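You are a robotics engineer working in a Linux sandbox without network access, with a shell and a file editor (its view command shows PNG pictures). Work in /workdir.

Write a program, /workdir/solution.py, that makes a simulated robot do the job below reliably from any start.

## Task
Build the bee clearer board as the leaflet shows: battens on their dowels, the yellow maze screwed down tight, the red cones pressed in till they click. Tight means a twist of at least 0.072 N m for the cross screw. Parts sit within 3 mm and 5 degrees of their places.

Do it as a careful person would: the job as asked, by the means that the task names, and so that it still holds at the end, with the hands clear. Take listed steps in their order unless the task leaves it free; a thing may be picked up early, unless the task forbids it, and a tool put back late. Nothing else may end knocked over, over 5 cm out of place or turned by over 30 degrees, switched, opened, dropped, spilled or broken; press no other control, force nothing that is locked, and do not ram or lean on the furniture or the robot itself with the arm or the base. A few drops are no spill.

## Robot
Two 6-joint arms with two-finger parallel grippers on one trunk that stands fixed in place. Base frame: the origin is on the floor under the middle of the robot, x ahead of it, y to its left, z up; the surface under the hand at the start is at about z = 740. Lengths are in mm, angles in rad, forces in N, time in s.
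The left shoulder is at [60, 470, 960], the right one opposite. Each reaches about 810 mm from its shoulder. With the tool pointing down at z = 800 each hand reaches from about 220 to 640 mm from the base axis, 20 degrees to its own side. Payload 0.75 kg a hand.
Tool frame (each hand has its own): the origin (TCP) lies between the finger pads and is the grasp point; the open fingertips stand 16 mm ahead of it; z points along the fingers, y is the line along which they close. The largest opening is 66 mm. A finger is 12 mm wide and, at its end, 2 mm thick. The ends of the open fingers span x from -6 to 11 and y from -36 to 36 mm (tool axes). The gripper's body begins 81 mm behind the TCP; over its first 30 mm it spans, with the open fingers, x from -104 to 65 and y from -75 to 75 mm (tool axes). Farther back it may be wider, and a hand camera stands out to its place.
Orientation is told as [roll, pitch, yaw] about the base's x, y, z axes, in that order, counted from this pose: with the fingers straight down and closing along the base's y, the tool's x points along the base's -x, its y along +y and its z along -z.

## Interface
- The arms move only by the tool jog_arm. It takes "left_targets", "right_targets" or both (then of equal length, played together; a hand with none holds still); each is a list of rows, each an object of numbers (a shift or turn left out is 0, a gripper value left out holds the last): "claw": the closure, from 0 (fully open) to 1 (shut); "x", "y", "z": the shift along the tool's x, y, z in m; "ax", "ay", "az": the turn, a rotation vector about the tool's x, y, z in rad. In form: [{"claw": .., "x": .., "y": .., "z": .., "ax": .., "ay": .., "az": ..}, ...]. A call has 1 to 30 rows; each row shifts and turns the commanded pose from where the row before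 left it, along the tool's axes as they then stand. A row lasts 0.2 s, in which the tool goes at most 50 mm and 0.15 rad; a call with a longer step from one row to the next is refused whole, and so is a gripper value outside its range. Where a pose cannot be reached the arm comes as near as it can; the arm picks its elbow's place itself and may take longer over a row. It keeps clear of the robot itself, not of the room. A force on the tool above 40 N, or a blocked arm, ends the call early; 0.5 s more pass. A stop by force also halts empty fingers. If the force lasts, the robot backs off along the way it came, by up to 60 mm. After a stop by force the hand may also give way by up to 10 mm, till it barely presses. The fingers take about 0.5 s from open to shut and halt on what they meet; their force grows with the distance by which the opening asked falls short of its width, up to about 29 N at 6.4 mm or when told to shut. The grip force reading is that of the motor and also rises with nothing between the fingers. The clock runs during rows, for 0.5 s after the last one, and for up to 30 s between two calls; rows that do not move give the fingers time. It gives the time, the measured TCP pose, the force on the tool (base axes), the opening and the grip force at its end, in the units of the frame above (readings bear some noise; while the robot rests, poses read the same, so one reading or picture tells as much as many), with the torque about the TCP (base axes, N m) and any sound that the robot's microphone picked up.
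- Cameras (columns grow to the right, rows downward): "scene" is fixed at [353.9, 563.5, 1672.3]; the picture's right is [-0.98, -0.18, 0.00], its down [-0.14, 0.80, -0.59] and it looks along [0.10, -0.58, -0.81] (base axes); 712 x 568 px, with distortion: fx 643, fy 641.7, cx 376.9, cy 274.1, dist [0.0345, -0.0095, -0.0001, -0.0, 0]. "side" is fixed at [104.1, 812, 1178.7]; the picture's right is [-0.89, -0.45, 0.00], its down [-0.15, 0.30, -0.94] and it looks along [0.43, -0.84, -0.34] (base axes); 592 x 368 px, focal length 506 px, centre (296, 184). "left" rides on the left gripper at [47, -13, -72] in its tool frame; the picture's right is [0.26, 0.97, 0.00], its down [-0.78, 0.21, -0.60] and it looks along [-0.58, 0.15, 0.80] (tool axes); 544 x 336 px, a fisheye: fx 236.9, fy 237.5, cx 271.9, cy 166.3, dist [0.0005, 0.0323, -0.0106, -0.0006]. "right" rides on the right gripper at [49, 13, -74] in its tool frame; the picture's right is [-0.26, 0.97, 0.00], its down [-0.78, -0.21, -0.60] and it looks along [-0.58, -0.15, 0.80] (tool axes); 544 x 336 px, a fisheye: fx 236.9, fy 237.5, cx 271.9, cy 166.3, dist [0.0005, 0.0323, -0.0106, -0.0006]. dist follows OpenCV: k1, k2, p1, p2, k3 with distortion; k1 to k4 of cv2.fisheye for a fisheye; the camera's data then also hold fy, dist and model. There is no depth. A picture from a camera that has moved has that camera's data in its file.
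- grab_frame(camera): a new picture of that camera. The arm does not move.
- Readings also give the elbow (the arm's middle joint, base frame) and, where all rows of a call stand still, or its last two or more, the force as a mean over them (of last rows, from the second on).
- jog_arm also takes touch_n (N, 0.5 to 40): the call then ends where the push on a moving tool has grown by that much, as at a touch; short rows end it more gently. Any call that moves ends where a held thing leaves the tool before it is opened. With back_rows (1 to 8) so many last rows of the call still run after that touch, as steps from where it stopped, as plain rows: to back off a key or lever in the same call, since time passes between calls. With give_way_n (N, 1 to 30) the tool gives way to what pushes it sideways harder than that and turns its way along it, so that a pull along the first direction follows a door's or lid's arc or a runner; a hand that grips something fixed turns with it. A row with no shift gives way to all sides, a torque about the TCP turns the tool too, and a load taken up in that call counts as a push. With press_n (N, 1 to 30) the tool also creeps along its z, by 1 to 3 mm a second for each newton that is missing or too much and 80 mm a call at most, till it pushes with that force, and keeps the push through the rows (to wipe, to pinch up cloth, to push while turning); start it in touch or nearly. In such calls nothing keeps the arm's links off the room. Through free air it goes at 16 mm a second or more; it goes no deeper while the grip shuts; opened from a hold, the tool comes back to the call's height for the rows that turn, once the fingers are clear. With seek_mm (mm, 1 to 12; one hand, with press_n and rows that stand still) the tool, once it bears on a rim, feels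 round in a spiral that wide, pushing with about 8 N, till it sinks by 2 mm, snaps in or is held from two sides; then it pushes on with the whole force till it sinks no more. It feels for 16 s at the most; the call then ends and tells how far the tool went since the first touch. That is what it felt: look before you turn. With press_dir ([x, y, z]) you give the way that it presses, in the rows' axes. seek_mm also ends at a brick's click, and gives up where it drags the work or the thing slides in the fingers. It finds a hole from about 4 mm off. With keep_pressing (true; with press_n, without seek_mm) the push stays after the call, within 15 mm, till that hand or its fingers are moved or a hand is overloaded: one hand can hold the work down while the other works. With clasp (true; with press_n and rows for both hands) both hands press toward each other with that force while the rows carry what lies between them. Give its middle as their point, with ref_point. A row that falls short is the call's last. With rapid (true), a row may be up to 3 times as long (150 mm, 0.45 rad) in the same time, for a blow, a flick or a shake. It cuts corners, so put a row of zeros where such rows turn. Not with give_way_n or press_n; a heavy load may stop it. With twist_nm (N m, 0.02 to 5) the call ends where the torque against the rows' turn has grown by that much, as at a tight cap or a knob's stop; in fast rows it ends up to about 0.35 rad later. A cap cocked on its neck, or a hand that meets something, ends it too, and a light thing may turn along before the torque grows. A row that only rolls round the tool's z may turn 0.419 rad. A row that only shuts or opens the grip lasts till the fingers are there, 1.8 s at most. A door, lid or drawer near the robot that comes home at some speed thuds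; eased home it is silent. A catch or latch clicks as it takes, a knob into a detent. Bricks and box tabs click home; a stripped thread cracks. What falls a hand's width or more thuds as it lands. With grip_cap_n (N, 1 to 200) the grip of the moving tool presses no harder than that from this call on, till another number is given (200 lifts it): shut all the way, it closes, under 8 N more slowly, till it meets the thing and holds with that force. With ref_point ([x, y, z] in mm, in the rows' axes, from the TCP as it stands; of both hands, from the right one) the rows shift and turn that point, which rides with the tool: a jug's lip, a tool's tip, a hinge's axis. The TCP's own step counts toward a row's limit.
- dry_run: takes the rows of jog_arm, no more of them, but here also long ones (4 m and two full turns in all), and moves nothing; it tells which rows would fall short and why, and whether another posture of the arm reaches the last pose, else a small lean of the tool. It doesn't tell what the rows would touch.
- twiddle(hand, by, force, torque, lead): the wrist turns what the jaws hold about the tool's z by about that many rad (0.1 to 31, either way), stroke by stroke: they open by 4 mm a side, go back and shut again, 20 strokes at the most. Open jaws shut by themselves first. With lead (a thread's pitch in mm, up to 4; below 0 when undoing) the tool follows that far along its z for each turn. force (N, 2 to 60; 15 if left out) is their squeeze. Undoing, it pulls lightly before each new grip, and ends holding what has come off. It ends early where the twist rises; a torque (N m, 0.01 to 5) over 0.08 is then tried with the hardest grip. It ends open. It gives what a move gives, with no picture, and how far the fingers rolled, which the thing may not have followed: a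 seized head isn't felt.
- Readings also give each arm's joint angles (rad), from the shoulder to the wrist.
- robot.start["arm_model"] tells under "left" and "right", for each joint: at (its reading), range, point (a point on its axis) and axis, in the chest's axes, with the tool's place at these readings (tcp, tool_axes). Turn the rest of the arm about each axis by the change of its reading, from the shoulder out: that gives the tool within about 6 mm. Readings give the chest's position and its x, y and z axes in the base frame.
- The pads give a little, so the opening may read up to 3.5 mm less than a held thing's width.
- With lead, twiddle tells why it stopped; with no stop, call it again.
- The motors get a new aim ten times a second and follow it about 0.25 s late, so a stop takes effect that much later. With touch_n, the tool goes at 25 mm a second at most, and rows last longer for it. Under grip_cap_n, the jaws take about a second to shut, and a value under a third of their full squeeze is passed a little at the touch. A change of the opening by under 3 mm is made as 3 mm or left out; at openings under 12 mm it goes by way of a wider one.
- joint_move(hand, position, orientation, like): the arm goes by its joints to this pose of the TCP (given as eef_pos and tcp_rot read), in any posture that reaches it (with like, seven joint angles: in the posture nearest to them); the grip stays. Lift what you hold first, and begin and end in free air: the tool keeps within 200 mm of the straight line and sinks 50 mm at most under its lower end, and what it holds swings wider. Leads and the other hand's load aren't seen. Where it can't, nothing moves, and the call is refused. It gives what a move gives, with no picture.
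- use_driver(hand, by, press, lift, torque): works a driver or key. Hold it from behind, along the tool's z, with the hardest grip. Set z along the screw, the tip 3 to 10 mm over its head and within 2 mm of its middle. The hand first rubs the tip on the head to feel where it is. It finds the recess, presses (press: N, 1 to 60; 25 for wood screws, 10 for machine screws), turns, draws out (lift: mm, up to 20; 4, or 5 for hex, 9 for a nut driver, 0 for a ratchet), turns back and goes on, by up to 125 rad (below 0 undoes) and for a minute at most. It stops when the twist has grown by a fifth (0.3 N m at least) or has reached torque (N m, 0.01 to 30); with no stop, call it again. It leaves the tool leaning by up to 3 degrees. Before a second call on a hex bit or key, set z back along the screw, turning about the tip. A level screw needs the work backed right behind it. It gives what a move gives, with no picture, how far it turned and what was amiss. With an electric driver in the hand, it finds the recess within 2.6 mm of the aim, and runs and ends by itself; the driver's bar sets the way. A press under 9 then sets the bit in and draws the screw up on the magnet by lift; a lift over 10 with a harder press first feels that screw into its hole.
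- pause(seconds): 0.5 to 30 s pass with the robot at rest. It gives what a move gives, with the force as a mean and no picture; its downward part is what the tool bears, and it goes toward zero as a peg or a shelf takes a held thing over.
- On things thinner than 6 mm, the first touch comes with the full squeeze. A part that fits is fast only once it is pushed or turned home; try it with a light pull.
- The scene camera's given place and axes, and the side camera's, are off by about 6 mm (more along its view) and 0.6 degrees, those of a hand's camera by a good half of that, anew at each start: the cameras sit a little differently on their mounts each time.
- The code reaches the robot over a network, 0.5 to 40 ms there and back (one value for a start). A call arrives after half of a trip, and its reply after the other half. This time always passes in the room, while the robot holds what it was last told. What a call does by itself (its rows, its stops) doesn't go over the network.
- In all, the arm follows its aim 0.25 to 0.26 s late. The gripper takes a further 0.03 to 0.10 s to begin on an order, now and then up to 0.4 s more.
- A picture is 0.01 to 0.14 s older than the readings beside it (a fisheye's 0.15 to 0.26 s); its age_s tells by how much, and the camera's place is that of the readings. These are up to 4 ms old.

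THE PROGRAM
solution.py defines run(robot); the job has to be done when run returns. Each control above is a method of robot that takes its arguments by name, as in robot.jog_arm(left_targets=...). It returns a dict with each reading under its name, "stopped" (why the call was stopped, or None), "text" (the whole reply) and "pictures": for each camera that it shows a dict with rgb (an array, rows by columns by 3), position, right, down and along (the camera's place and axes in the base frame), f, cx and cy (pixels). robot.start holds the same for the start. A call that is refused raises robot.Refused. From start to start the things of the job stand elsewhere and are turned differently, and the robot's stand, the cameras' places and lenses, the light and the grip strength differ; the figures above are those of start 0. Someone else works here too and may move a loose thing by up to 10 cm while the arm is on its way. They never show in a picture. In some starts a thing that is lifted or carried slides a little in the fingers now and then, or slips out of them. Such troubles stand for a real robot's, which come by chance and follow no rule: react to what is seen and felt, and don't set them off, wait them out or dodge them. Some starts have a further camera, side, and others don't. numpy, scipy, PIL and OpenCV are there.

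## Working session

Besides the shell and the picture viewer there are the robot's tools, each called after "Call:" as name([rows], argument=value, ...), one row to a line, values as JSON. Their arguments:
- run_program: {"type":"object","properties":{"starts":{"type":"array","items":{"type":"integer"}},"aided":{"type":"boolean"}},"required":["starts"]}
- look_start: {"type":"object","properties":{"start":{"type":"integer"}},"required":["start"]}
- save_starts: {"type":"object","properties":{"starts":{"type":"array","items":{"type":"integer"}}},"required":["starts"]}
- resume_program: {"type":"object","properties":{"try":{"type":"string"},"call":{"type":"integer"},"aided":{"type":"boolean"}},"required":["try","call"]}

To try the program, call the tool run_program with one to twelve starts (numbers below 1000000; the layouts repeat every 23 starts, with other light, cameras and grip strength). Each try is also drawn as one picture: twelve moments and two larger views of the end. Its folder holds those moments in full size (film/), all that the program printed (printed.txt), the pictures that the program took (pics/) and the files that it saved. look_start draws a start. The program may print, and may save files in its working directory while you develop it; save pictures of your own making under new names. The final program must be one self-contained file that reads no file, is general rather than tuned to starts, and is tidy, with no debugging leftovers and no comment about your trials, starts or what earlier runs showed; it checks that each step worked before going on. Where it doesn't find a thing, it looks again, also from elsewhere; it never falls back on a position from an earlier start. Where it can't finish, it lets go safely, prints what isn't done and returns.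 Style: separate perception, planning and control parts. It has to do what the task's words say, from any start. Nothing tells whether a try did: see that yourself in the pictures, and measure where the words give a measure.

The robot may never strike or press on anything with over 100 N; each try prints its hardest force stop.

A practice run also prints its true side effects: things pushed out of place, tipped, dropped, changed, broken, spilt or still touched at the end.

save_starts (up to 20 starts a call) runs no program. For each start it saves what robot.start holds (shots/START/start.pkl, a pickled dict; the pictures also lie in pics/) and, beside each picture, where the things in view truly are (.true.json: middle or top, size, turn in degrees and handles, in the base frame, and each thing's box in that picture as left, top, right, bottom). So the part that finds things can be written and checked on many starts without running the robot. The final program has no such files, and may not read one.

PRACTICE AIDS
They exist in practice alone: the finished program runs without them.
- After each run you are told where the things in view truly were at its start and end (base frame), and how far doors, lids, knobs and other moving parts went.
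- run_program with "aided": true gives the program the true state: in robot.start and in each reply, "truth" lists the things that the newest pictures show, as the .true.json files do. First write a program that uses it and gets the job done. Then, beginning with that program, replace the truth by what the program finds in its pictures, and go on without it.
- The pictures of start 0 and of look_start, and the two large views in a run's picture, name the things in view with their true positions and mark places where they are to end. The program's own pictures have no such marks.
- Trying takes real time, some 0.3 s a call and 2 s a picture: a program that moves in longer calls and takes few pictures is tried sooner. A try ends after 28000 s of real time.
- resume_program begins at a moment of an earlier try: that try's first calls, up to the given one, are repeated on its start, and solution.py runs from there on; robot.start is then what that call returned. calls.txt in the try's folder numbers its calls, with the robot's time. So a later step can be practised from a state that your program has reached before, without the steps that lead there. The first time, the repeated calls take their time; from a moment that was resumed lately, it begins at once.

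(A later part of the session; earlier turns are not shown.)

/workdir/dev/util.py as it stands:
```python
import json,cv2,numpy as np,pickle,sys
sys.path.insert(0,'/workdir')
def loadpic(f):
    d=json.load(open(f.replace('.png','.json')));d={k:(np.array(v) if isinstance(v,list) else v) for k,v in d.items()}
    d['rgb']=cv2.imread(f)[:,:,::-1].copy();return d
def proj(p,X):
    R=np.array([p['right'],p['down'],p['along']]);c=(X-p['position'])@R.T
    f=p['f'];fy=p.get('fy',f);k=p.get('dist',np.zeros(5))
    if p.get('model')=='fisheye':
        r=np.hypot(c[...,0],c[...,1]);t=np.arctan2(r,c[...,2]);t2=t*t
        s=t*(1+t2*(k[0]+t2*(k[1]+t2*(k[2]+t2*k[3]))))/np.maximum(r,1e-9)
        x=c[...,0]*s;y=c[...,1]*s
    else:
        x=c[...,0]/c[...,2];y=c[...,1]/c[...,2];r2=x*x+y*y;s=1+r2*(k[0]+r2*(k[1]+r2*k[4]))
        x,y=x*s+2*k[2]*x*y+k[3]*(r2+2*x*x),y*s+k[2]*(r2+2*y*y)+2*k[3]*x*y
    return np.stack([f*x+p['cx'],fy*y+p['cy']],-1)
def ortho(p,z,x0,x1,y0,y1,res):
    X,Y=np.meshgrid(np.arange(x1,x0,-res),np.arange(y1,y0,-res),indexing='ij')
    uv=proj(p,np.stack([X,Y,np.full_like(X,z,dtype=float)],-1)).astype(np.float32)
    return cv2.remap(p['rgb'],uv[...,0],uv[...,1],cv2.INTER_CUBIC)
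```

```bash
cd /workdir && grep -v "board\|maze" runs/017_start0/log.txt; python - <<'EOF'
import sys;sys.path.insert(0,'dev')
from s1 import *
from util import *
p=loadpic('runs/003_start0/pics/010_scene.png');im=p['rgb'][:,:,::-1]
src=np.float32([[4,272],[153,73],[262,200],[165,390]]);dst=np.float32([[0,0],[1100,0],[1100,700],[0,700]])
cv2.imwrite('v/a.png',cv2.warpPerspective(im,cv2.getPerspectiveTransform(src,dst),(1100,700),flags=cv2.INTER_CUBIC))
EOF
```

```text
[274] cap 200 29.0 [-1.1 -1.8 -0.4]
[276] 4 [ 0.19 -0.05 -0.08] [1.3 2.2 9.1] -0.06 [1.7 1.7 7.6] 7.7
[278] 8 [ 0.27  0.04 -0.08] [0.8 2.  8.7] -0.14 [ 0.1  0.9 10.4] 7.7
[280] 12 [ 0.28  0.06 -0.13] [ 1.5  0.4 12.6] -0.27 [ 1.7  0.9 13.9] 7.7
[282] 16 [ 0.25  0.05 -0.33] [-1.3  0.2 16.7] -0.33 [-1.8  0.3 16.9] 7.7
[284] 19 [ 0.33 -0.07 -0.33] [ 0.   0.3 19.5] -0.33 [ 0.   1.3 19.5] 7.7
[286] 22 [ 0.4  -0.04 -0.52] [ 3.8  3.9 22.2] -0.52 [ 3.7  2.8 22.5] 7.7
[288] 25 [ 0.38 -0.09 -0.42] [ 3.2  4.6 23.1] -0.36 [ 4.1  3.9 21. ] 7.7
[290] 28 [ 0.22 -0.1  -0.48] [ 4.9  3.4 27. ] -0.68 [ 4.3  3.  27. ] 7.7
[292] 31 [ 0.14  0.1  -0.76] [ 4.8  5.1 26.4] -0.75 [ 6.2  4.4 27.2] 7.7
[294] 34 [ 0.16  0.12 -0.65] [ 5.2  3.4 29.8] -0.65 [ 4.5  4.3 27.3] 7.7
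[296] 38 [ 0.19  0.08 -0.64] [ 2.4  3.8 31.9] -0.79 [ 2.7  4.2 31.9] 7.7
```

View /workdir/v/a.png

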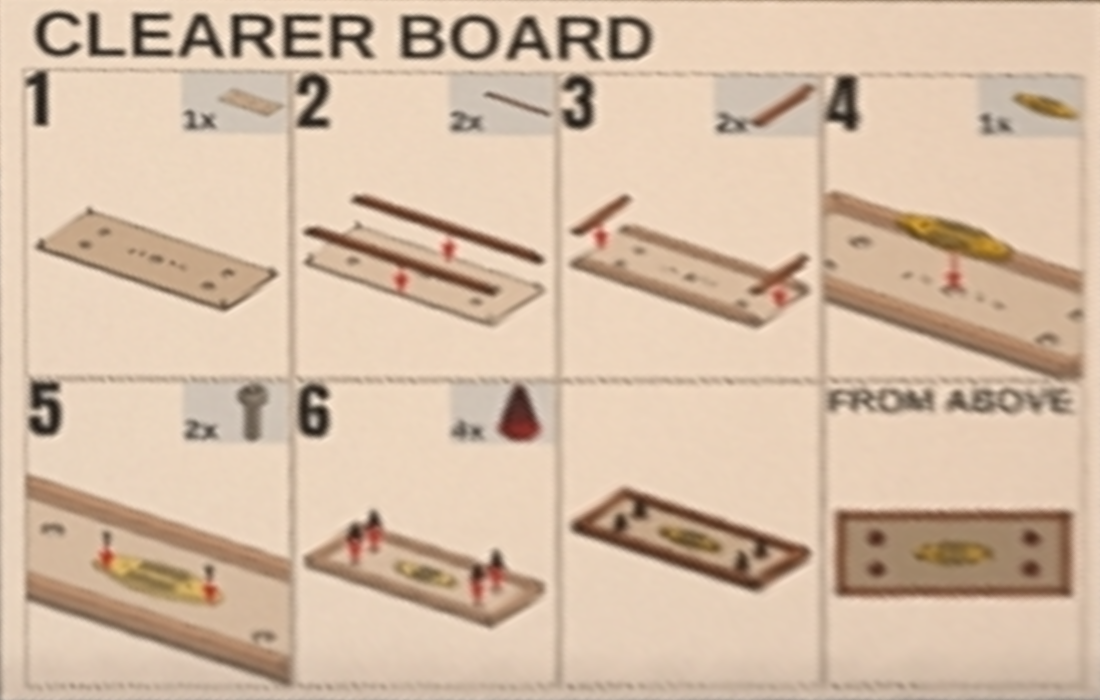

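```bash
cd /workdir; wc -l src/* dev/*; cat src/00_head.py src/10_geometry.py
```

```text
       15 src/00_head.py
      201 src/10_geometry.py
      265 src/20_shapes.py
      172 src/30_fit.py
      109 src/35_calib.py
      186 src/60_control.py
        0 dev/__pycache__
    11485 dev/cal0.pkl
    11899 dev/cal1.pkl
   138853 dev/cal_004_start0.pkl
   178629 dev/cal_004_start25.pkl
   155601 dev/cal_004_start9.pkl
       54 dev/ex.py
       19 dev/j1.py
       12 dev/k1.py
       35 dev/lib.py
       27 dev/s1.py
       38 dev/s2.py
       11 dev/s3.py
       12 dev/s4.py
       15 dev/s5.py
       26 dev/simple.py
       10 dev/t1.py
       20 dev/t10.py
       57 dev/t11.py
       15 dev/t12.py
       18 dev/t13.py
       25 dev/t14.py
       22 dev/t2.py
       15 dev/t3.py
       15 dev/t4.py
       34 dev/t5.py
       41 dev/t6.py
       17 dev/t7.py
       32 dev/t8.py
        4 dev/t9.py
       93 dev/track0.py
       20 dev/util.py
   498102 total
"""Builds the bee clearer board with two soft arms and their hand cameras.

The leaflet's order is kept: long battens, short battens, maze, screws, cones.
The file has these parts: geometry and the parts' shapes, perception (fitting the shapes to
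pictures), planning (reach, grips, free room), control (moving the arms) and the job itself.
Lengths are in mm and angles in rad.
"""
import itertools

import cv2
import numpy as np
from scipy import ndimage
from scipy.spatial.transform import Rotation


# ======================================================================================
# Geometry
# ======================================================================================

EX, EY, EZ = np.eye(3)
DOWN = np.diag([-1.0, 1.0, -1.0])          # the tool's axes with the fingers straight down
HANDS = ("left", "right")
deg = np.radians


def rot(vector):
    return cv2.Rodrigues(np.asarray(vector, float))[0]


def rotvec(matrix):
    return Rotation.from_matrix(matrix).as_rotvec()


def rot_y(angle):
    c, s = np.cos(angle), np.sin(angle)
    return np.array([[c, 0, s], [0, 1, 0], [-s, 0, c]])


def rot_z(angle):
    c, s = np.cos(angle), np.sin(angle)
    return np.array([[c, -s, 0], [s, c, 0], [0, 0, 1]])


def pose(position=(0, 0, 0), axes=None):
    """A 4 x 4 pose from a position and a rotation matrix."""
    result = np.eye(4)
    result[:3, 3] = position
    if axes is not None:
        result[:3, :3] = axes
    return result


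def flat_pose(x, y, z, yaw):
    return pose((x, y, z), rot_z(yaw))


def inverse(frame):
    return pose(-frame[:3, :3].T @ frame[:3, 3], frame[:3, :3].T)


def apply(frame, points):
    return np.asarray(points, float) @ frame[:3, :3].T + frame[:3, 3]


def shifted(frame, shift):
    return pose(frame[:3, 3] + shift, frame[:3, :3])


def nudged(frame, twist):
    """The frame shifted by twist[:3] and turned about its origin by twist[3:] (outer axes)."""
    return pose(frame[:3, 3] + twist[:3], rot(twist[3:]) @ frame[:3, :3])


def twist_between(start, end):
    return np.r_[end[:3, 3] - start[:3, 3], rotvec(end[:3, :3] @ start[:3, :3].T)]


def yaw_of(frame):
    return np.arctan2(frame[1, 0], frame[0, 0])


def wrap(angle, period=2 * np.pi):
    return (angle + period / 2) % period - period / 2


def norm(vectors):
    return np.linalg.norm(vectors, axis=-1)


def unit(vectors):
    return vectors / np.maximum(norm(vectors), 1e-9)[..., None]


def tool_axes(yaw, lean=0.0):
    """Fingers down, their tips swung by lean away from the camera's side, then turned by yaw."""
    return rot_z(yaw) @ rot_y(-lean) @ DOWN


class Kinematics:
    """One arm's chain: waist, shoulder, elbow and a three-joint wrist."""

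    UPPER, FORE, HAND = np.array([60.0, 0.0, 300.0]), 300.0, 199.7
    TURNING = [0, 1, 3, 4, 5, 6]

    def __init__(self, model, chest):
        self.shoulder = np.array(model["point"][1]) + chest
        mirror = np.sign(model["axis"][0][2])
        self.signs = np.array([mirror, 1, 1, mirror, 1, mirror])
        ranges = np.sort(np.array(model["range"])[self.TURNING] * self.signs[:, None], axis=1)
        self.low, self.high = ranges.T

    def joints(self, reading):
        return np.array(reading)[self.TURNING] * self.signs

    def chain(self, q):
        """The tool's pose, and a point on each joint's axis with that axis."""
        waist = rot_z(q[0])
        elbow = self.shoulder + waist @ rot_y(q[1]) @ self.UPPER
        fore = waist @ rot_y(q[1] + q[2])
        wrist = elbow + self.FORE * fore[:, 2]
        rolled = fore @ rot_z(q[3])
        axes = rolled @ rot_y(q[4]) @ rot_z(q[5])
        points = np.array([self.shoulder, self.shoulder, elbow, wrist, wrist, wrist])
        directions = np.array([EZ, waist[:, 1], waist[:, 1], fore[:, 2], rolled[:, 1], axes[:, 2]])
        return pose(wrist + self.HAND * axes[:, 2], axes), points, directions

    def forward(self, q):
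        return self.chain(q)[0]

    def jacobian(self, q):
        tool, points, directions = self.chain(q)
        return np.hstack([np.cross(directions, tool[:3, 3] - points), directions]).T

    def stretch(self, tool):
        """How far the wrist is from the shoulder at this tool pose."""
        return norm(tool[:3, 3] - self.HAND * tool[:3, 2] - self.shoulder)

    def solve(self, tool, near=None, margin=0.06):
        """Joint angles for a tool pose (the posture nearest to near), or None."""
        wrist = tool[:3, 3] - self.HAND * tool[:3, 2] - self.shoulder
        upper, span = norm(self.UPPER), norm(wrist)
        cos_bend = (span ** 2 - upper ** 2 - self.FORE ** 2) / (2 * upper * self.FORE)
        if abs(cos_bend) > 0.995:
            return None
        bend, kink = np.arccos(cos_bend), np.arctan2(self.UPPER[0], self.UPPER[2])
        lift = (np.arctan2(norm(wrist[:2]), wrist[2]) - kink
                - np.arctan2(self.FORE * np.sin(bend), upper + self.FORE * cos_bend))
        arm = [np.arctan2(wrist[1], wrist[0]), lift, bend + kink]
        rest = (rot_z(arm[0]) @ rot_y(arm[1] + arm[2])).T @ tool[:3, :3]
        near = np.array([0, 0, 0, 0, 1.0, 0]) if near is None else near
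        options = []
        for side in (1, -1):
            roll = np.arctan2(side * rest[1, 2], side * rest[0, 2])
            pitch = side * np.arccos(np.clip(rest[2, 2], -1, 1))
            last = (rot_z(roll) @ rot_y(pitch)).T @ rest
            q = np.array(arm + [roll, pitch, np.arctan2(last[1, 0], last[0, 0])])
            if np.all(q > self.low + margin) and np.all(q < self.high - margin):
                options.append(q)
        return min(options, key=lambda q: np.abs(q - near)[3:5].sum(), default=None)


class Lens:
    """Maps between a camera's own axes and its pixels."""

    def __init__(self, picture):
        self.focal = np.array([picture["f"], picture.get("fy", picture["f"])], float)
        self.centre = np.array([picture["cx"], picture["cy"]], float)
        self.dist = np.array(picture.get("dist", np.zeros(5)), float)
        self.fisheye = picture.get("model") == "fisheye"
        self.size = np.array(picture["rgb"].shape[1::-1])

    def _fisheye_radius(self, angle):
        k, a2 = self.dist, angle * angle
        return angle * (1 + a2 * (k[0] + a2 * (k[1] + a2 * (k[2] + a2 * k[3]))))

    def _distort(self, xy):
        k, (x, y) = self.dist, np.moveaxis(xy, -1, 0)
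        r2 = np.minimum(x * x + y * y, 1.5)
        radial = 1 + r2 * (k[0] + r2 * (k[1] + r2 * k[4]))
        return np.stack([x * radial + 2 * k[2] * x * y + k[3] * (r2 + 2 * x * x),
                         y * radial + k[2] * (r2 + 2 * y * y) + 2 * k[3] * x * y], -1)

    def project(self, points):
        if self.fisheye:
            off_axis = np.maximum(norm(points[..., :2]), 1e-9)
            angle = np.minimum(np.arctan2(off_axis, points[..., 2]), 1.5)
            xy = points[..., :2] * (self._fisheye_radius(angle) / off_axis)[..., None]
        else:
            xy = self._distort(points[..., :2] / np.maximum(points[..., 2:], 1.0))
        return xy * self.focal + self.centre

    def rays(self, pixels):
        target = (np.asarray(pixels, float) - self.centre) / self.focal
        if self.fisheye:
            radius = angle = norm(target)
            for _ in range(8):
                angle = angle + radius - self._fisheye_radius(angle)
            return np.concatenate([unit(target) * np.sin(angle)[..., None],
                                   np.cos(angle)[..., None]], -1)
        xy = target
        for _ in range(8):
            xy = xy + target - self._distort(xy)
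        return unit(np.concatenate([xy, np.ones_like(xy[..., :1])], -1))


def told_camera_pose(picture):
    axes = np.array([picture["right"], picture["down"], picture["along"]], float).T
    u, _, vt = np.linalg.svd(axes)
    return pose(picture["position"], u @ vt)


def told_tool_pose(reply, hand):
    turn = Rotation.from_euler("xyz", reply[hand + "_tcp_rot"]).as_matrix()
    return pose(reply[hand + "_eef_pos"], turn @ DOWN)

wc: dev/__pycache__: Is a directory
```

```bash
cd /workdir; cat src/20_shapes.py
```

```text
# ======================================================================================
# The parts' shapes
# ======================================================================================
# A shape gives the edges that an eye sees as rows of (point, span, outward direction, tone) in
# its own axes, and blocks that tell what it hides.
# A tone weighs red, green and blue so that the part is higher than what lies outside the edge.

TABLE = 740.0
PALE = np.array([0.35, 0.25, 0.4])
DARK = -PALE
ORANGE = np.array([0.9, 0.0, -0.9])
BROWN = np.array([1.0, 0.0, -1.5])
YELLOW = np.array([0.5, 0.5, -0.9])
STEEL = np.array([-0.6, -0.6, 0.5])
RED = np.array([0.9, -0.9, 0.0])


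def line(start, end, outward, tone, step=3.0, weight=1.0):
    start, end = np.array(start, float), np.array(end, float)
    count = max(int(norm(end - start) / step), 2)
    edges = np.empty((count, 4, 3))
    edges[:, 0] = start + (np.arange(count)[:, None] + 0.5) / count * (end - start)
    edges[:, 1:] = weight * (end - start) / count, outward, tone
    return edges


def ring(centre, radius, side, tone, count=20, weight=1.0):
    """A level circle: side is 1 round a disc and -1 round a hole."""
    angles = np.arange(count) * 2 * np.pi / count
    radial = np.stack([np.cos(angles), np.sin(angles), 0 * angles], 1)
    spans = np.cross(EZ, radial) * weight * 2 * np.pi * radius / count
    return np.stack([centre + radius * radial, spans, side * radial, np.tile(tone, (count, 1))], 1)


def wall(start, end, bottom, top, eye, tone, step=3.0):
    """The edges of an upright face whose outside is on the right of the way from start to end."""
    outward = np.cross(unit(np.array([*end, 0.0]) - (*start, 0)), EZ)
    if (eye - (*start, 0)) @ outward <= 0:
        return line((*start, top), (*end, top), outward, tone, step)
    return np.concatenate([line((*start, z), (*end, z), outward, tone, step, 0.4)
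                           for z in (bottom, top)])


def sides(corners):
    return zip(corners, corners[1:] + corners[:1])


def rectangle(half_length, half_width):
    return [(half_length, -half_width), (half_length, half_width),
            (-half_length, half_width), (-half_length, -half_width)]


def blocked(eye, points, blocks, margin):
    """Which points are hidden from the eye by blocks that are grown by margin."""
    sight = points - eye
    sight[np.abs(sight) < 1e-9] = 1e-9
    low = (blocks[:, None, 0] - margin - eye) / sight
    high = (blocks[:, None, 1] + margin - eye) / sight
    enter, leave = np.minimum(low, high).max(-1), np.maximum(low, high).min(-1)
    return ((enter < leave) & (enter < 1) & (leave > 0)).any(0)


def moved_edges(frame, edges):
    result = edges.copy()
    result[:, :3] = edges[:, :3] @ frame[:3, :3].T
    result[:, 0] += frame[:3, 3]
    return result


def turned_silhouette(sections, eye, tone, step=2.0, foot=(0, 0, 0)):
    """The silhouette of a turned body, made of sections (z0, radius0, z1, radius1)."""
    eye = eye - foot
    towards, distance = unit(eye * [1, 1, 0]), max(norm(eye[:2]), 1e-6)
    pieces = []
    for z0, r0, z1, r1 in sections:
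        slope = (r1 - r0) / (z1 - z0)
        grazing = (r0 + slope * (eye[2] - z0)) / distance
        for side in (1, -1) if abs(grazing) < 1 else ():
            radial = rot_z(side * np.arccos(grazing)) @ towards
            pieces.append(line(r0 * radial + z0 * EZ, r1 * radial + z1 * EZ,
                               radial - slope * EZ, tone, step))
        for z, radius in ((z0, r0), (z1, r1)):
            rim = ring(z * EZ, radius, 1, tone, int(max(12, 2 * np.pi * radius / step)))
            rim[:, 2] = unit(np.cross(rim[:, 1], rim[:, 0] - eye))
            centre = (z0 + z1) / 2 * EZ
            rim[:, 2] *= np.sign(np.sum(rim[:, 2] * (rim[:, 0] - centre), 1))[:, None]
            pieces.append(rim)
    edges = np.concatenate(pieces)
    sight = edges[:, 0] + 0.3 * unit(edges[:, 2]) - eye
    rise, clear = np.where(np.abs(sight[:, 2]) < 1e-6, 1e-6, sight[:, 2]), True
    for z0, r0, z1, r1 in sections:
        first, last = np.clip(np.sort([(z0 - eye[2]) / rise, (z1 - eye[2]) / rise], axis=0), 0.5, 1.5)
        along = eye + np.linspace(first, last, 30)[..., None] * sight
        inside = norm(along[..., :2]) < r0 + (r1 - r0) / (z1 - z0) * (along[..., 2] - z0)
        clear &= ~(inside.any(0) & (last > first))
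    return moved_edges(pose(foot), edges[clear])


def turned_blocks(sections):
    return np.array([[(-r, -r, z0), (r, r, z1)] for z0, r0, z1, r1 in sections
                     for r in [0.45 * (r0 + r1)]])


class Board:
    """Origin in the middle of the top face, x along the length."""

    name = "board"
    HALF, THICK = np.array([260.0, 105.0]), 9.0
    DOWEL, DOWEL_HEIGHT = np.array([250.0, 95.0]), 17.0
    PEG, PEG_HEIGHT, INSERT = 42.0, 7.0, 70.0
    CONE_HOLES = [(x, y) for x in (170.0, -170.0) for y in (38.0, -38.0)]

    def __init__(self):
        self.dowels = [np.array([sx * self.DOWEL[0], sy * self.DOWEL[1], 0])
                       for sx in (1, -1) for sy in (1, -1)]
        self.pegs = [side * self.PEG * EX for side in (1, -1)]
        self.flat = np.concatenate(
            [wall(a, b, 0, 0, np.zeros(3), PALE, 4) for a, b in sides(rectangle(*self.HALF))]
            + [ring(np.zeros(3), 14.0, -1, PALE)]
            + [ring(np.array([x, y, 0]), 13.0, -1, PALE) for x, y in self.CONE_HOLES]
            + [ring(side * self.INSERT * EX, 5.0, 1, -EZ, 12) for side in (1, -1)])
        self.blocks = np.array(
            [[(*-self.HALF, -self.THICK), (*self.HALF, 0)]]
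            + [[at - (3, 3, 0), at + (3, 3, self.DOWEL_HEIGHT)] for at in self.dowels]
            + [[at - (2.5, 2.5, 0), at + (2.5, 2.5, self.PEG_HEIGHT)] for at in self.pegs])

    def edges(self, eye):
        return self.flat[~blocked(eye, self.flat[:, 0], self.blocks[1:], 0.5)]


class Batten:
    """Origin in the middle of the underside, x along the length; each end is halved."""

    WIDTH, HEIGHT, LAP, HOLE = 20.0, 18.0, 20.4, 3.2

    def __init__(self, name, length, laps_below):
        self.name, self.half, self.pitch = name, length / 2, length / 2 - 10
        self.shoulder, w, h = self.half - self.LAP, self.WIDTH / 2, self.HEIGHT
        self.lap = (0, h / 2) if laps_below else (h / 2, h)
        self.holes = np.array([(side * self.pitch, 0, self.lap[0]) for side in (1, -1)])
        self.blocks = np.array([[(-self.shoulder, -w, 0), (self.shoulder, w, h)],
                                [(self.shoulder, -w, self.lap[0]), (self.half, w, self.lap[1])],
                                [(-self.half, -w, self.lap[0]), (-self.shoulder, w, self.lap[1])]])

    def _one_half(self, eye):
        w, s, e = self.WIDTH / 2, self.shoulder, self.half
        lap = [(s, -w), (e, -w), (e, w), (s, w)]
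        return np.concatenate(
            [wall(a, b, *self.lap, eye, ORANGE, 2) for a, b in zip(lap, lap[1:])]
            + [wall(a, b, 0, self.HEIGHT, eye, ORANGE, 4) for a, b in (((0, -w), (s, -w)), ((s, w), (0, w)))]
            + [ring(np.array([self.pitch, 0, self.lap[1]]), self.HOLE, -1, ORANGE, 14, 1.5)])

    def edges(self, eye):
        turn = pose(axes=rot_z(np.pi))
        edges = np.concatenate([self._one_half(eye), moved_edges(turn, self._one_half(apply(turn, eye)))])
        return edges[~blocked(eye, edges[:, 0], self.blocks, -0.3)]


class Maze:
    """Origin in the middle of the underside, x along the length."""

    name = "maze"
    HEIGHT, PEG_HOLE, SCREW_HOLE = 10.0, 2.5, 2.45
    CORNERS = [(82, -9), (82, 9), (18, 28), (-18, 28), (-82, 9), (-82, -9), (-18, -28), (18, -28)]

    def __init__(self):
        self.holes = np.array([side * Board.PEG * EX for side in (1, -1)])
        self.rings = [ring(np.array([side * x, 0, self.HEIGHT]), radius, -1, YELLOW, 12, 2)
                      for side in (1, -1)
                      for x, radius in ((Board.PEG, self.PEG_HOLE), (Board.INSERT, self.SCREW_HOLE))]
        self.blocks = np.array([[(-x, -y, 0), (x, y, self.HEIGHT)]
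                                for x, y in ((82, 12), (68, 17), (50, 23), (30, 28))], float)

    def edges(self, eye):
        return np.concatenate([wall(a, b, 0, self.HEIGHT, eye, YELLOW) for a, b in sides(self.CORNERS)]
                              + self.rings)


class Cone:
    """Origin in the middle of the flange's underside, z towards the tip."""

    name = "cone"
    COLLAR, FLANGE, BAND, TIP = 6.2, 2.0, 13.3, 45.8
    SECTIONS = [(-COLLAR, 12.4, 0, 12.4), (0, 17.9, FLANGE, 17.9), (FLANGE, 14.7, BAND, 14.1),
                (BAND, 14.0, 30, 9.2), (30, 9.2, TIP, 4.7)]
    blocks = turned_blocks(SECTIONS)

    def edges(self, eye):
        return turned_silhouette(self.SECTIONS, eye, RED)


class Screw:
    """Origin in the middle of the head's underside, z up."""

    name = "screw"
    LENGTH, HEAD, HEAD_RADIUS, PITCH = 16.0, 4.0, 4.3, 0.8
    SECTIONS = [(-LENGTH, 1.8, 0.8 - LENGTH, 2.3), (0.8 - LENGTH, 2.3, 0, 2.3),
                (0, HEAD_RADIUS, 3.0, HEAD_RADIUS), (3.0, HEAD_RADIUS, HEAD, 3.5)]
    blocks = turned_blocks(SECTIONS[1:])

    def edges(self, eye):
        return turned_silhouette(self.SECTIONS, eye, STEEL, 0.8)


class ScrewBlock:
    """The block that the screws stand in. Origin in the middle of its underside."""

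    name = "screw block"
    HALF, HEIGHT = (42.0, 13.0), 12.0
    SCREWS = [np.array([x, 0, 20.0]) for x in (22.0, -22.0)]
    blocks = np.array([[(-42, -13, 0), (42, 13, HEIGHT)]]
                      + [[at - (4, 4, 8), at + (4, 4, 4)] for at in SCREWS])

    def edges(self, eye):
        edges = np.concatenate([wall(a, b, 0, self.HEIGHT, eye, BROWN, 2.5)
                                for a, b in sides(rectangle(*self.HALF))])
        return edges[~blocked(eye, edges[:, 0], self.blocks[1:], 1.0)]


class Fingers:
    """The two fingers in the tool's axes; a finger's y counts from its pad."""

    TIP, PAD_MIDDLE, WIDEST = 16.0, 2.7, 66.0
    LINES = [((8.68, 3.03, 14), (18.42, 23.3, -34), (1, 0.5, 0.3), 1.8),
             ((-3.26, 0.53, 11), (-23.31, 5.99, -45), (-1, -0.3, 0.3), 2.0),
             ((2, 0, 16), (7.5, 0, 16), (0, -0.3, 1), 0.7)]
    # Convex pieces, each between two rectangles (z, least x, most x, least y, most y).
    PIECES = [((16, -2.5, 8.4, 0, 2.4), (-38, -21, 19.3, 4, 25)),
              ((-38, -21, 20, 4, 25), (-48, -25, 27, 5, 27)),
              ((-48, -25, 27, 5, 27), (-58, -25, 27, 5, 26)),
              ((-58, -25, 24, 5, 26), (-80, -25, 23, 5, 25))]

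    def __init__(self, opening):
        self.opening = opening

    def _on_both(self, points):
        points = np.asarray(points, float) + (0, self.opening / 2, 0)
        return [points, points * (1, -1, 1)]

    def edges(self, eye):
        return np.concatenate([
            line(*ends, np.multiply(outward, (1, side, 1)), DARK, step)
            for start, end, outward, step in self.LINES
            for ends, side in zip(self._on_both([start, end]), (1, -1))])

    def hulls(self, layers=5):
        """Points that span each convex piece of each finger."""
        return [hull for low, high in self.PIECES for hull in self._on_both(
            [(x, y, z) for z, x0, x1, y0, y1 in np.linspace(low, high, layers)
             for x in np.linspace(x0, x1, 3) for y in (y0, y1)])]


BOARD, MAZE, CONE, SCREW, BLOCK = Board(), Maze(), Cone(), Screw(), ScrewBlock()
LONG = Batten("long batten", 520.0, laps_below=True)
SHORT = Batten("short batten", 210.0, laps_below=False)


class Part:
    """A thing of the job and where it is thought to be."""

    def __init__(self, shape, frame):
        self.shape, self.frame = shape, frame
        self.seat = None                    # its pose on the board, once it is fitted there
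```

```bash
cd /workdir; cat src/30_fit.py src/35_calib.py
```

```text
# ======================================================================================
# Perception: fitting shapes to pictures
# ======================================================================================

def spread(across, height, tilt, turn):
    """The covariance of a twist, from its standard deviations."""
    return np.diag(np.square([across, across, height, tilt, tilt, turn]))


def carried(origin, point):
    """The matrix that retells a twist about origin as a twist about point."""
    matrix = np.eye(6)
    matrix[:3, 3:] = np.cross(np.eye(3), point - origin).T
    return matrix


class View:
    """A picture with its lens, its camera's pose and the pixels that show the room."""

    IMAGE_CIRCLE = 1.1

    def __init__(self, picture, camera):
        self.rgb = picture["rgb"].astype(np.float32)
        self.lens, self.camera = Lens(picture), camera
        self.usable = np.zeros(self.rgb.shape[:2], np.uint8)
        self.usable[3:-3, 3:-3] = 1
        if self.lens.fisheye:
            rows, columns = np.indices(self.usable.shape)
            radius = np.hypot(columns - self.lens.centre[0], rows - self.lens.centre[1])
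            self.usable[radius > self.IMAGE_CIRCLE * self.lens.focal[0]] = 0

    @property
    def eye(self):
        return self.camera[:3, 3]

    def project(self, points):
        return self.lens.project((points - self.eye) @ self.camera[:3, :3])

    def sees(self, points):
        pixels = np.rint(self.project(points)).astype(int)
        columns, rows = np.moveaxis(np.clip(pixels, 0, self.lens.size - 1), -1, 0)
        return (self.usable[rows, columns] > 0) & ((points - self.eye) @ self.camera[:3, 2] > 5)

    def sample(self, pixels):
        pixels = pixels.astype(np.float32)
        return cv2.remap(self.rgb, pixels[..., 0], pixels[..., 1], cv2.INTER_LINEAR,
                         borderMode=cv2.BORDER_REPLICATE)

    def hide_fingers(self, tool, opening):
        for hull in Fingers(opening).hulls():
            pixels = cv2.convexHull(np.rint(self.project(apply(tool, hull))).astype(np.int32))
            cv2.fillConvexPoly(self.usable, pixels, 0)
            cv2.polylines(self.usable, [pixels], True, 0, 4)


class Fit:
    """A shape's pose in one view, its covariance, and how much of the shape was found."""

    def __init__(self, frame, covariance, found, expected):
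        self.frame, self.covariance, self.found = frame, covariance, found
        self.support = found / max(expected, 1)

    def good(self, support=0.65, found=30):
        return self.support >= support and self.found >= found


class EdgeSearch:
    """The tone's drops across each visible edge of a shape, within a reach in pixels."""

    LEAST_DROP, EDGE_NOISE = 9.0, 0.55

    def __init__(self, view, shape, frame, others):
        edges = moved_edges(frame, shape.edges(apply(inverse(frame), view.eye)))
        points = edges[:, 0]
        keep = view.sees(points)
        for other in others:
            local = inverse(other.frame)
            keep[keep] = ~blocked(apply(local, view.eye), apply(local, points[keep] + 0.3 * EZ),
                                  other.shape.blocks, 0.6)
        edges, points = edges[keep], points[keep]
        pixels = view.project(points)
        along = (view.project(points + 0.1 * edges[:, 1]) - pixels) / 0.1
        normals = unit(along)[:, ::-1] * (1, -1)
        outward = np.sum(normals * (view.project(points + 0.3 * edges[:, 2]) - pixels), 1)
        normals *= np.sign(outward)[:, None]
        gradient = np.stack([np.sum(normals * (view.project(points + 0.1 * axis) - pixels), 1) / 0.1
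                             for axis in np.eye(3)], 1)
        self.view, self.pixels, self.normals, self.tones = view, pixels, normals, edges[:, 3]
        self.jacobian = np.hstack([gradient, np.cross(points - frame[:3, 3], gradient)])
        # Samples that crowd into the same pixels must not count as independent.
        self.worth = np.minimum(norm(along) / 4, 1.5)

    def uncertainty(self, covariance):
        """How far, in pixels, most edges may lie from where they are expected."""
        variances = np.sum(self.jacobian @ covariance * self.jacobian, 1)
        return np.sqrt(np.percentile(variances, 85))

    def scan(self, reach):
        steps = np.arange(-reach - 1, reach + 1.01, 0.5)
        across = self.pixels[:, None] + steps[:, None] * self.normals[:, None]
        sideways = self.normals[:, None, ::-1] * (1, -1)
        colours = sum(self.view.sample(across + side * sideways) for side in (-0.8, 0, 0.8)) / 3
        tone = np.einsum("nsc,nc->ns", colours, self.tones)
        self.drops = np.maximum(tone[:, :-4] + tone[:, 1:-3] - tone[:, 3:-1] - tone[:, 4:], 0) / 2
        self.steps = steps[2:-2]

    def best_guess(self, mean, covariance, blur, rng):
        """The twist that lays most edges on drops, by drawing and narrowing."""
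        scores = ndimage.gaussian_filter1d(np.tanh(self.drops / 40), 2 * blur, axis=1)
        scores *= self.worth[:, None]
        scores[:, [0, -1]] = 0
        rows = np.arange(0, len(scores), 1 + len(scores) // 150)
        floor = 1e-4 * covariance
        for _ in range(4):
            twists = rng.multivariate_normal(mean, covariance, 700, check_valid="ignore")
            index = np.rint((twists @ self.jacobian[rows].T - self.steps[0]) * 2).astype(int)
            total = scores[rows, np.clip(index, 0, len(self.steps) - 1)].sum(1)
            best = twists[np.argsort(-total)[:25]]
            mean, covariance = best.mean(0), 1.3 * np.cov(best.T) + floor
        return mean

    def match(self, twist, slack):
        """For each edge the offset of the likeliest drop, and its weight."""
        drops, expected = self.drops, self.jacobian @ twist
        peaks = (drops >= np.roll(drops, 1, 1)) & (drops >= np.roll(drops, -1, 1))
        nearness = np.exp(-0.125 * ((self.steps - expected[:, None]) / slack) ** 2)
        index = np.clip((drops * peaks * nearness).argmax(1), 1, len(self.steps) - 2)
        before, peak, after = (drops[np.arange(len(index)), index + k] for k in (-1, 0, 1))
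        bend = np.minimum(before - 2 * peak + after, -1e-6)
        offsets = self.steps[index] + 0.5 * np.clip(0.5 * (before - after) / bend, -1, 1)
        weights = (peak > self.LEAST_DROP) / (1 + ((offsets - expected) / slack) ** 2) ** 2
        return offsets, weights * self.worth


def fit_shape(view, shape, start, prior, others=(), seed=0):
    """Moves a shape from its start pose, within the prior covariance, onto the view's edges."""
    rng, information = np.random.default_rng(seed), np.linalg.inv(prior)
    frame, doubt, reach, rounds_at_finest = start, prior, None, 0
    while rounds_at_finest < 2:
        search = EdgeSearch(view, shape, frame, others)
        if len(search.pixels) < 6:
            return Fit(start, prior, 0, 0)
        reach = min(2.5 * search.uncertainty(prior), 40) if reach is None else reach / 2.2
        reach = max(np.ceil(reach), 3)
        rounds_at_finest += reach == 3
        search.scan(reach)
        so_far, twist = twist_between(start, frame), np.zeros(6)
        if reach > 4:
            twist = search.best_guess(twist, doubt, reach / 8, rng)
        for slack in (reach / 6 + 0.5, reach / 12 + 0.6, 0.8, 0.8):
            offsets, weights = search.match(twist, slack)
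            weighted = search.jacobian.T * weights / search.EDGE_NOISE ** 2
            covariance = np.linalg.inv(information + weighted @ search.jacobian)
            twist = covariance @ (weighted @ offsets - information @ so_far)
        frame, doubt = nudged(frame, twist), doubt / 5 + covariance
    offsets, weights = search.match(twist, 1.0)
    on_edge = weights > 0.25 * search.worth
    fit = Fit(frame, covariance, search.worth[on_edge].sum(), search.worth.sum())
    fit.search, fit.on_edge, fit.offsets = search, on_edge, offsets - search.jacobian @ twist  # DEV
    return fit


def best_fit(view, shape, starts, prior, others=()):
    """The best of the fits from several start poses."""
    fits = []
    for seed, start in enumerate(starts):
        fits.append(fit_shape(view, shape, start, prior, others, seed))
        if fits[-1].good(0.9):
            break
    return max(fits, key=lambda fit: fit.support ** 2 * np.sqrt(fit.found))


# ======================================================================================
# Perception: where the hands truly are
# ======================================================================================

def find_camera_mount(picture, told_tool, opening):
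    """The hand camera's pose in the tool's axes, from the fingers' outline."""
    told = inverse(told_tool) @ told_camera_pose(picture)
    view = View(picture, told)
    view.rgb = 255 * (view.rgb / 255) ** 0.8
    lever = carried(view.eye, np.zeros(3))
    prior = lever @ spread(3.5, 4.5, 0.005, 0.005) @ lever.T
    fit = best_fit(view, Fingers(opening), [pose()] * 6, prior)
    return inverse(fit.frame) @ told, fit


class ArmModel:
    """The true tool pose from the joint readings, with the errors that calibration finds."""

    MIDDLE = np.array([0, 0.5, 1.3, 0, 1.2, 0])
    # Joint offsets, joint gains, base shift and tilt, link lengths, flange shift and turn.
    DEVIATIONS = np.array([0.025, 0.025, 0.025, 0.045, 0.045, 0.03] + [0.008] * 6 + [4, 4, 5, 0.008, 0.008]
                          + [1.5, 1.5] + [0.7, 0.7, 1.0, 0.003, 0.003, 0.003])

    def __init__(self, kinematics):
        self.kinematics, self.mount = kinematics, None
        self.errors = np.zeros(len(self.DEVIATIONS))

    def tool(self, q):
        e, shoulder = self.errors, self.kinematics.shoulder
        tool, points, _ = self.kinematics.chain(q + e[:6] + e[6:12] * (q - self.MIDDLE))
        tool[:3, 3] += e[17:19] @ unit(np.diff(points[1:4], axis=0))
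        base = pose(shoulder + e[12:15], rot([e[15], e[16], 0])) @ pose(-shoulder)
        return base @ tool @ pose(e[19:22], rot(e[22:25]))

    def sensitivity(self, q):
        """How the tool's twist depends on the errors."""
        tool, points, _ = self.kinematics.chain(q + self.errors[:6])
        jacobian = self.kinematics.jacobian(q + self.errors[:6])
        lengths = np.vstack([unit(np.diff(points[1:4], axis=0)).T, np.zeros((3, 2))])
        return np.hstack([jacobian, jacobian * (q - self.MIDDLE),
                          carried(self.kinematics.shoulder, tool[:3, 3])[:, :5], lengths,
                          np.kron(np.eye(2), tool[:3, :3])])

    def joints_for(self, tool, near):
        """The readings at which the tool truly has this pose, or None."""
        q = self.kinematics.solve(tool, near)
        if q is None:
            return None
        q = q - self.errors[:6]
        scale = np.array([1, 1, 1, 200, 200, 200])
        for _ in range(6):
            miss = twist_between(self.tool(q), tool) * scale
            if norm(miss) < 0.03:
                break
            jacobian = self.kinematics.jacobian(q + self.errors[:6]) * scale[:, None]
            q = q + np.linalg.solve(jacobian.T @ jacobian + 4 * np.eye(6), jacobian.T @ miss)
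        within = np.all(q > self.kinematics.low + 0.03) and np.all(q < self.kinematics.high - 0.03)
        return q if within and norm(miss) < 2 else None


class Calibration:
    """A Kalman filter over both arms' errors and the board's place, fed by views of the board."""

    UNEXPLAINED = spread(0.35, 0.45, 0.002, 0.0015)
    PLANAR = np.eye(6)[:, [0, 1, 5]]

    def __init__(self, models, board):
        self.models, self.board = models, board
        deviations = np.r_[ArmModel.DEVIATIONS, ArmModel.DEVIATIONS, 0, 0, 0]
        self.covariance = np.diag(deviations ** 2)

    def _errors_of(self, hand):
        size = len(ArmModel.DEVIATIONS)
        return slice(HANDS.index(hand) * size, (HANDS.index(hand) + 1) * size)

    def board_may_have_moved(self, distance, turn):
        self.covariance[-3:, -3:] += np.diag(np.square([distance, distance, turn]))

    def _effect(self, hand, q, point):
        """How a thing at this point seems to move with the state, and what no state explains."""
        lever = carried(self.models[hand].tool(q)[:3, 3], point)
        effect = np.zeros((6, len(self.covariance)))
        effect[:, self._errors_of(hand)] = -lever @ self.models[hand].sensitivity(q)
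        return effect, lever @ self.UNEXPLAINED @ lever.T

    def doubt(self, hand, q, point):
        """The covariance that the hand's own uncertainty adds to a thing seen at this point."""
        effect, unexplained = self._effect(hand, q, point)
        return effect @ self.covariance @ effect.T + unexplained

    def see_board(self, hand, q, view, shape, others):
        """Fits the board, learns from it and corrects the view's camera. Returns the fit."""
        effect, unexplained = self._effect(hand, q, self.board.frame[:3, 3])
        effect[:, -3:] = self.PLANAR
        expected = effect @ self.covariance @ effect.T
        prior = 1.01 * expected + unexplained
        fit = best_fit(view, shape, [self.board.frame] * 3, prior, others)
        if not fit.good():
            return fit
        gain = self.covariance @ effect.T @ np.linalg.inv(prior)
        change = gain @ twist_between(self.board.frame, fit.frame)
        self.covariance -= gain @ (prior - fit.covariance) @ gain.T
        for name, model in self.models.items():
            model.errors += change[self._errors_of(name)]
        self.board.frame = nudged(self.board.frame, self.PLANAR @ change[-3:])
        view.camera = self.board.frame @ inverse(fit.frame) @ view.camera
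        return fit
```

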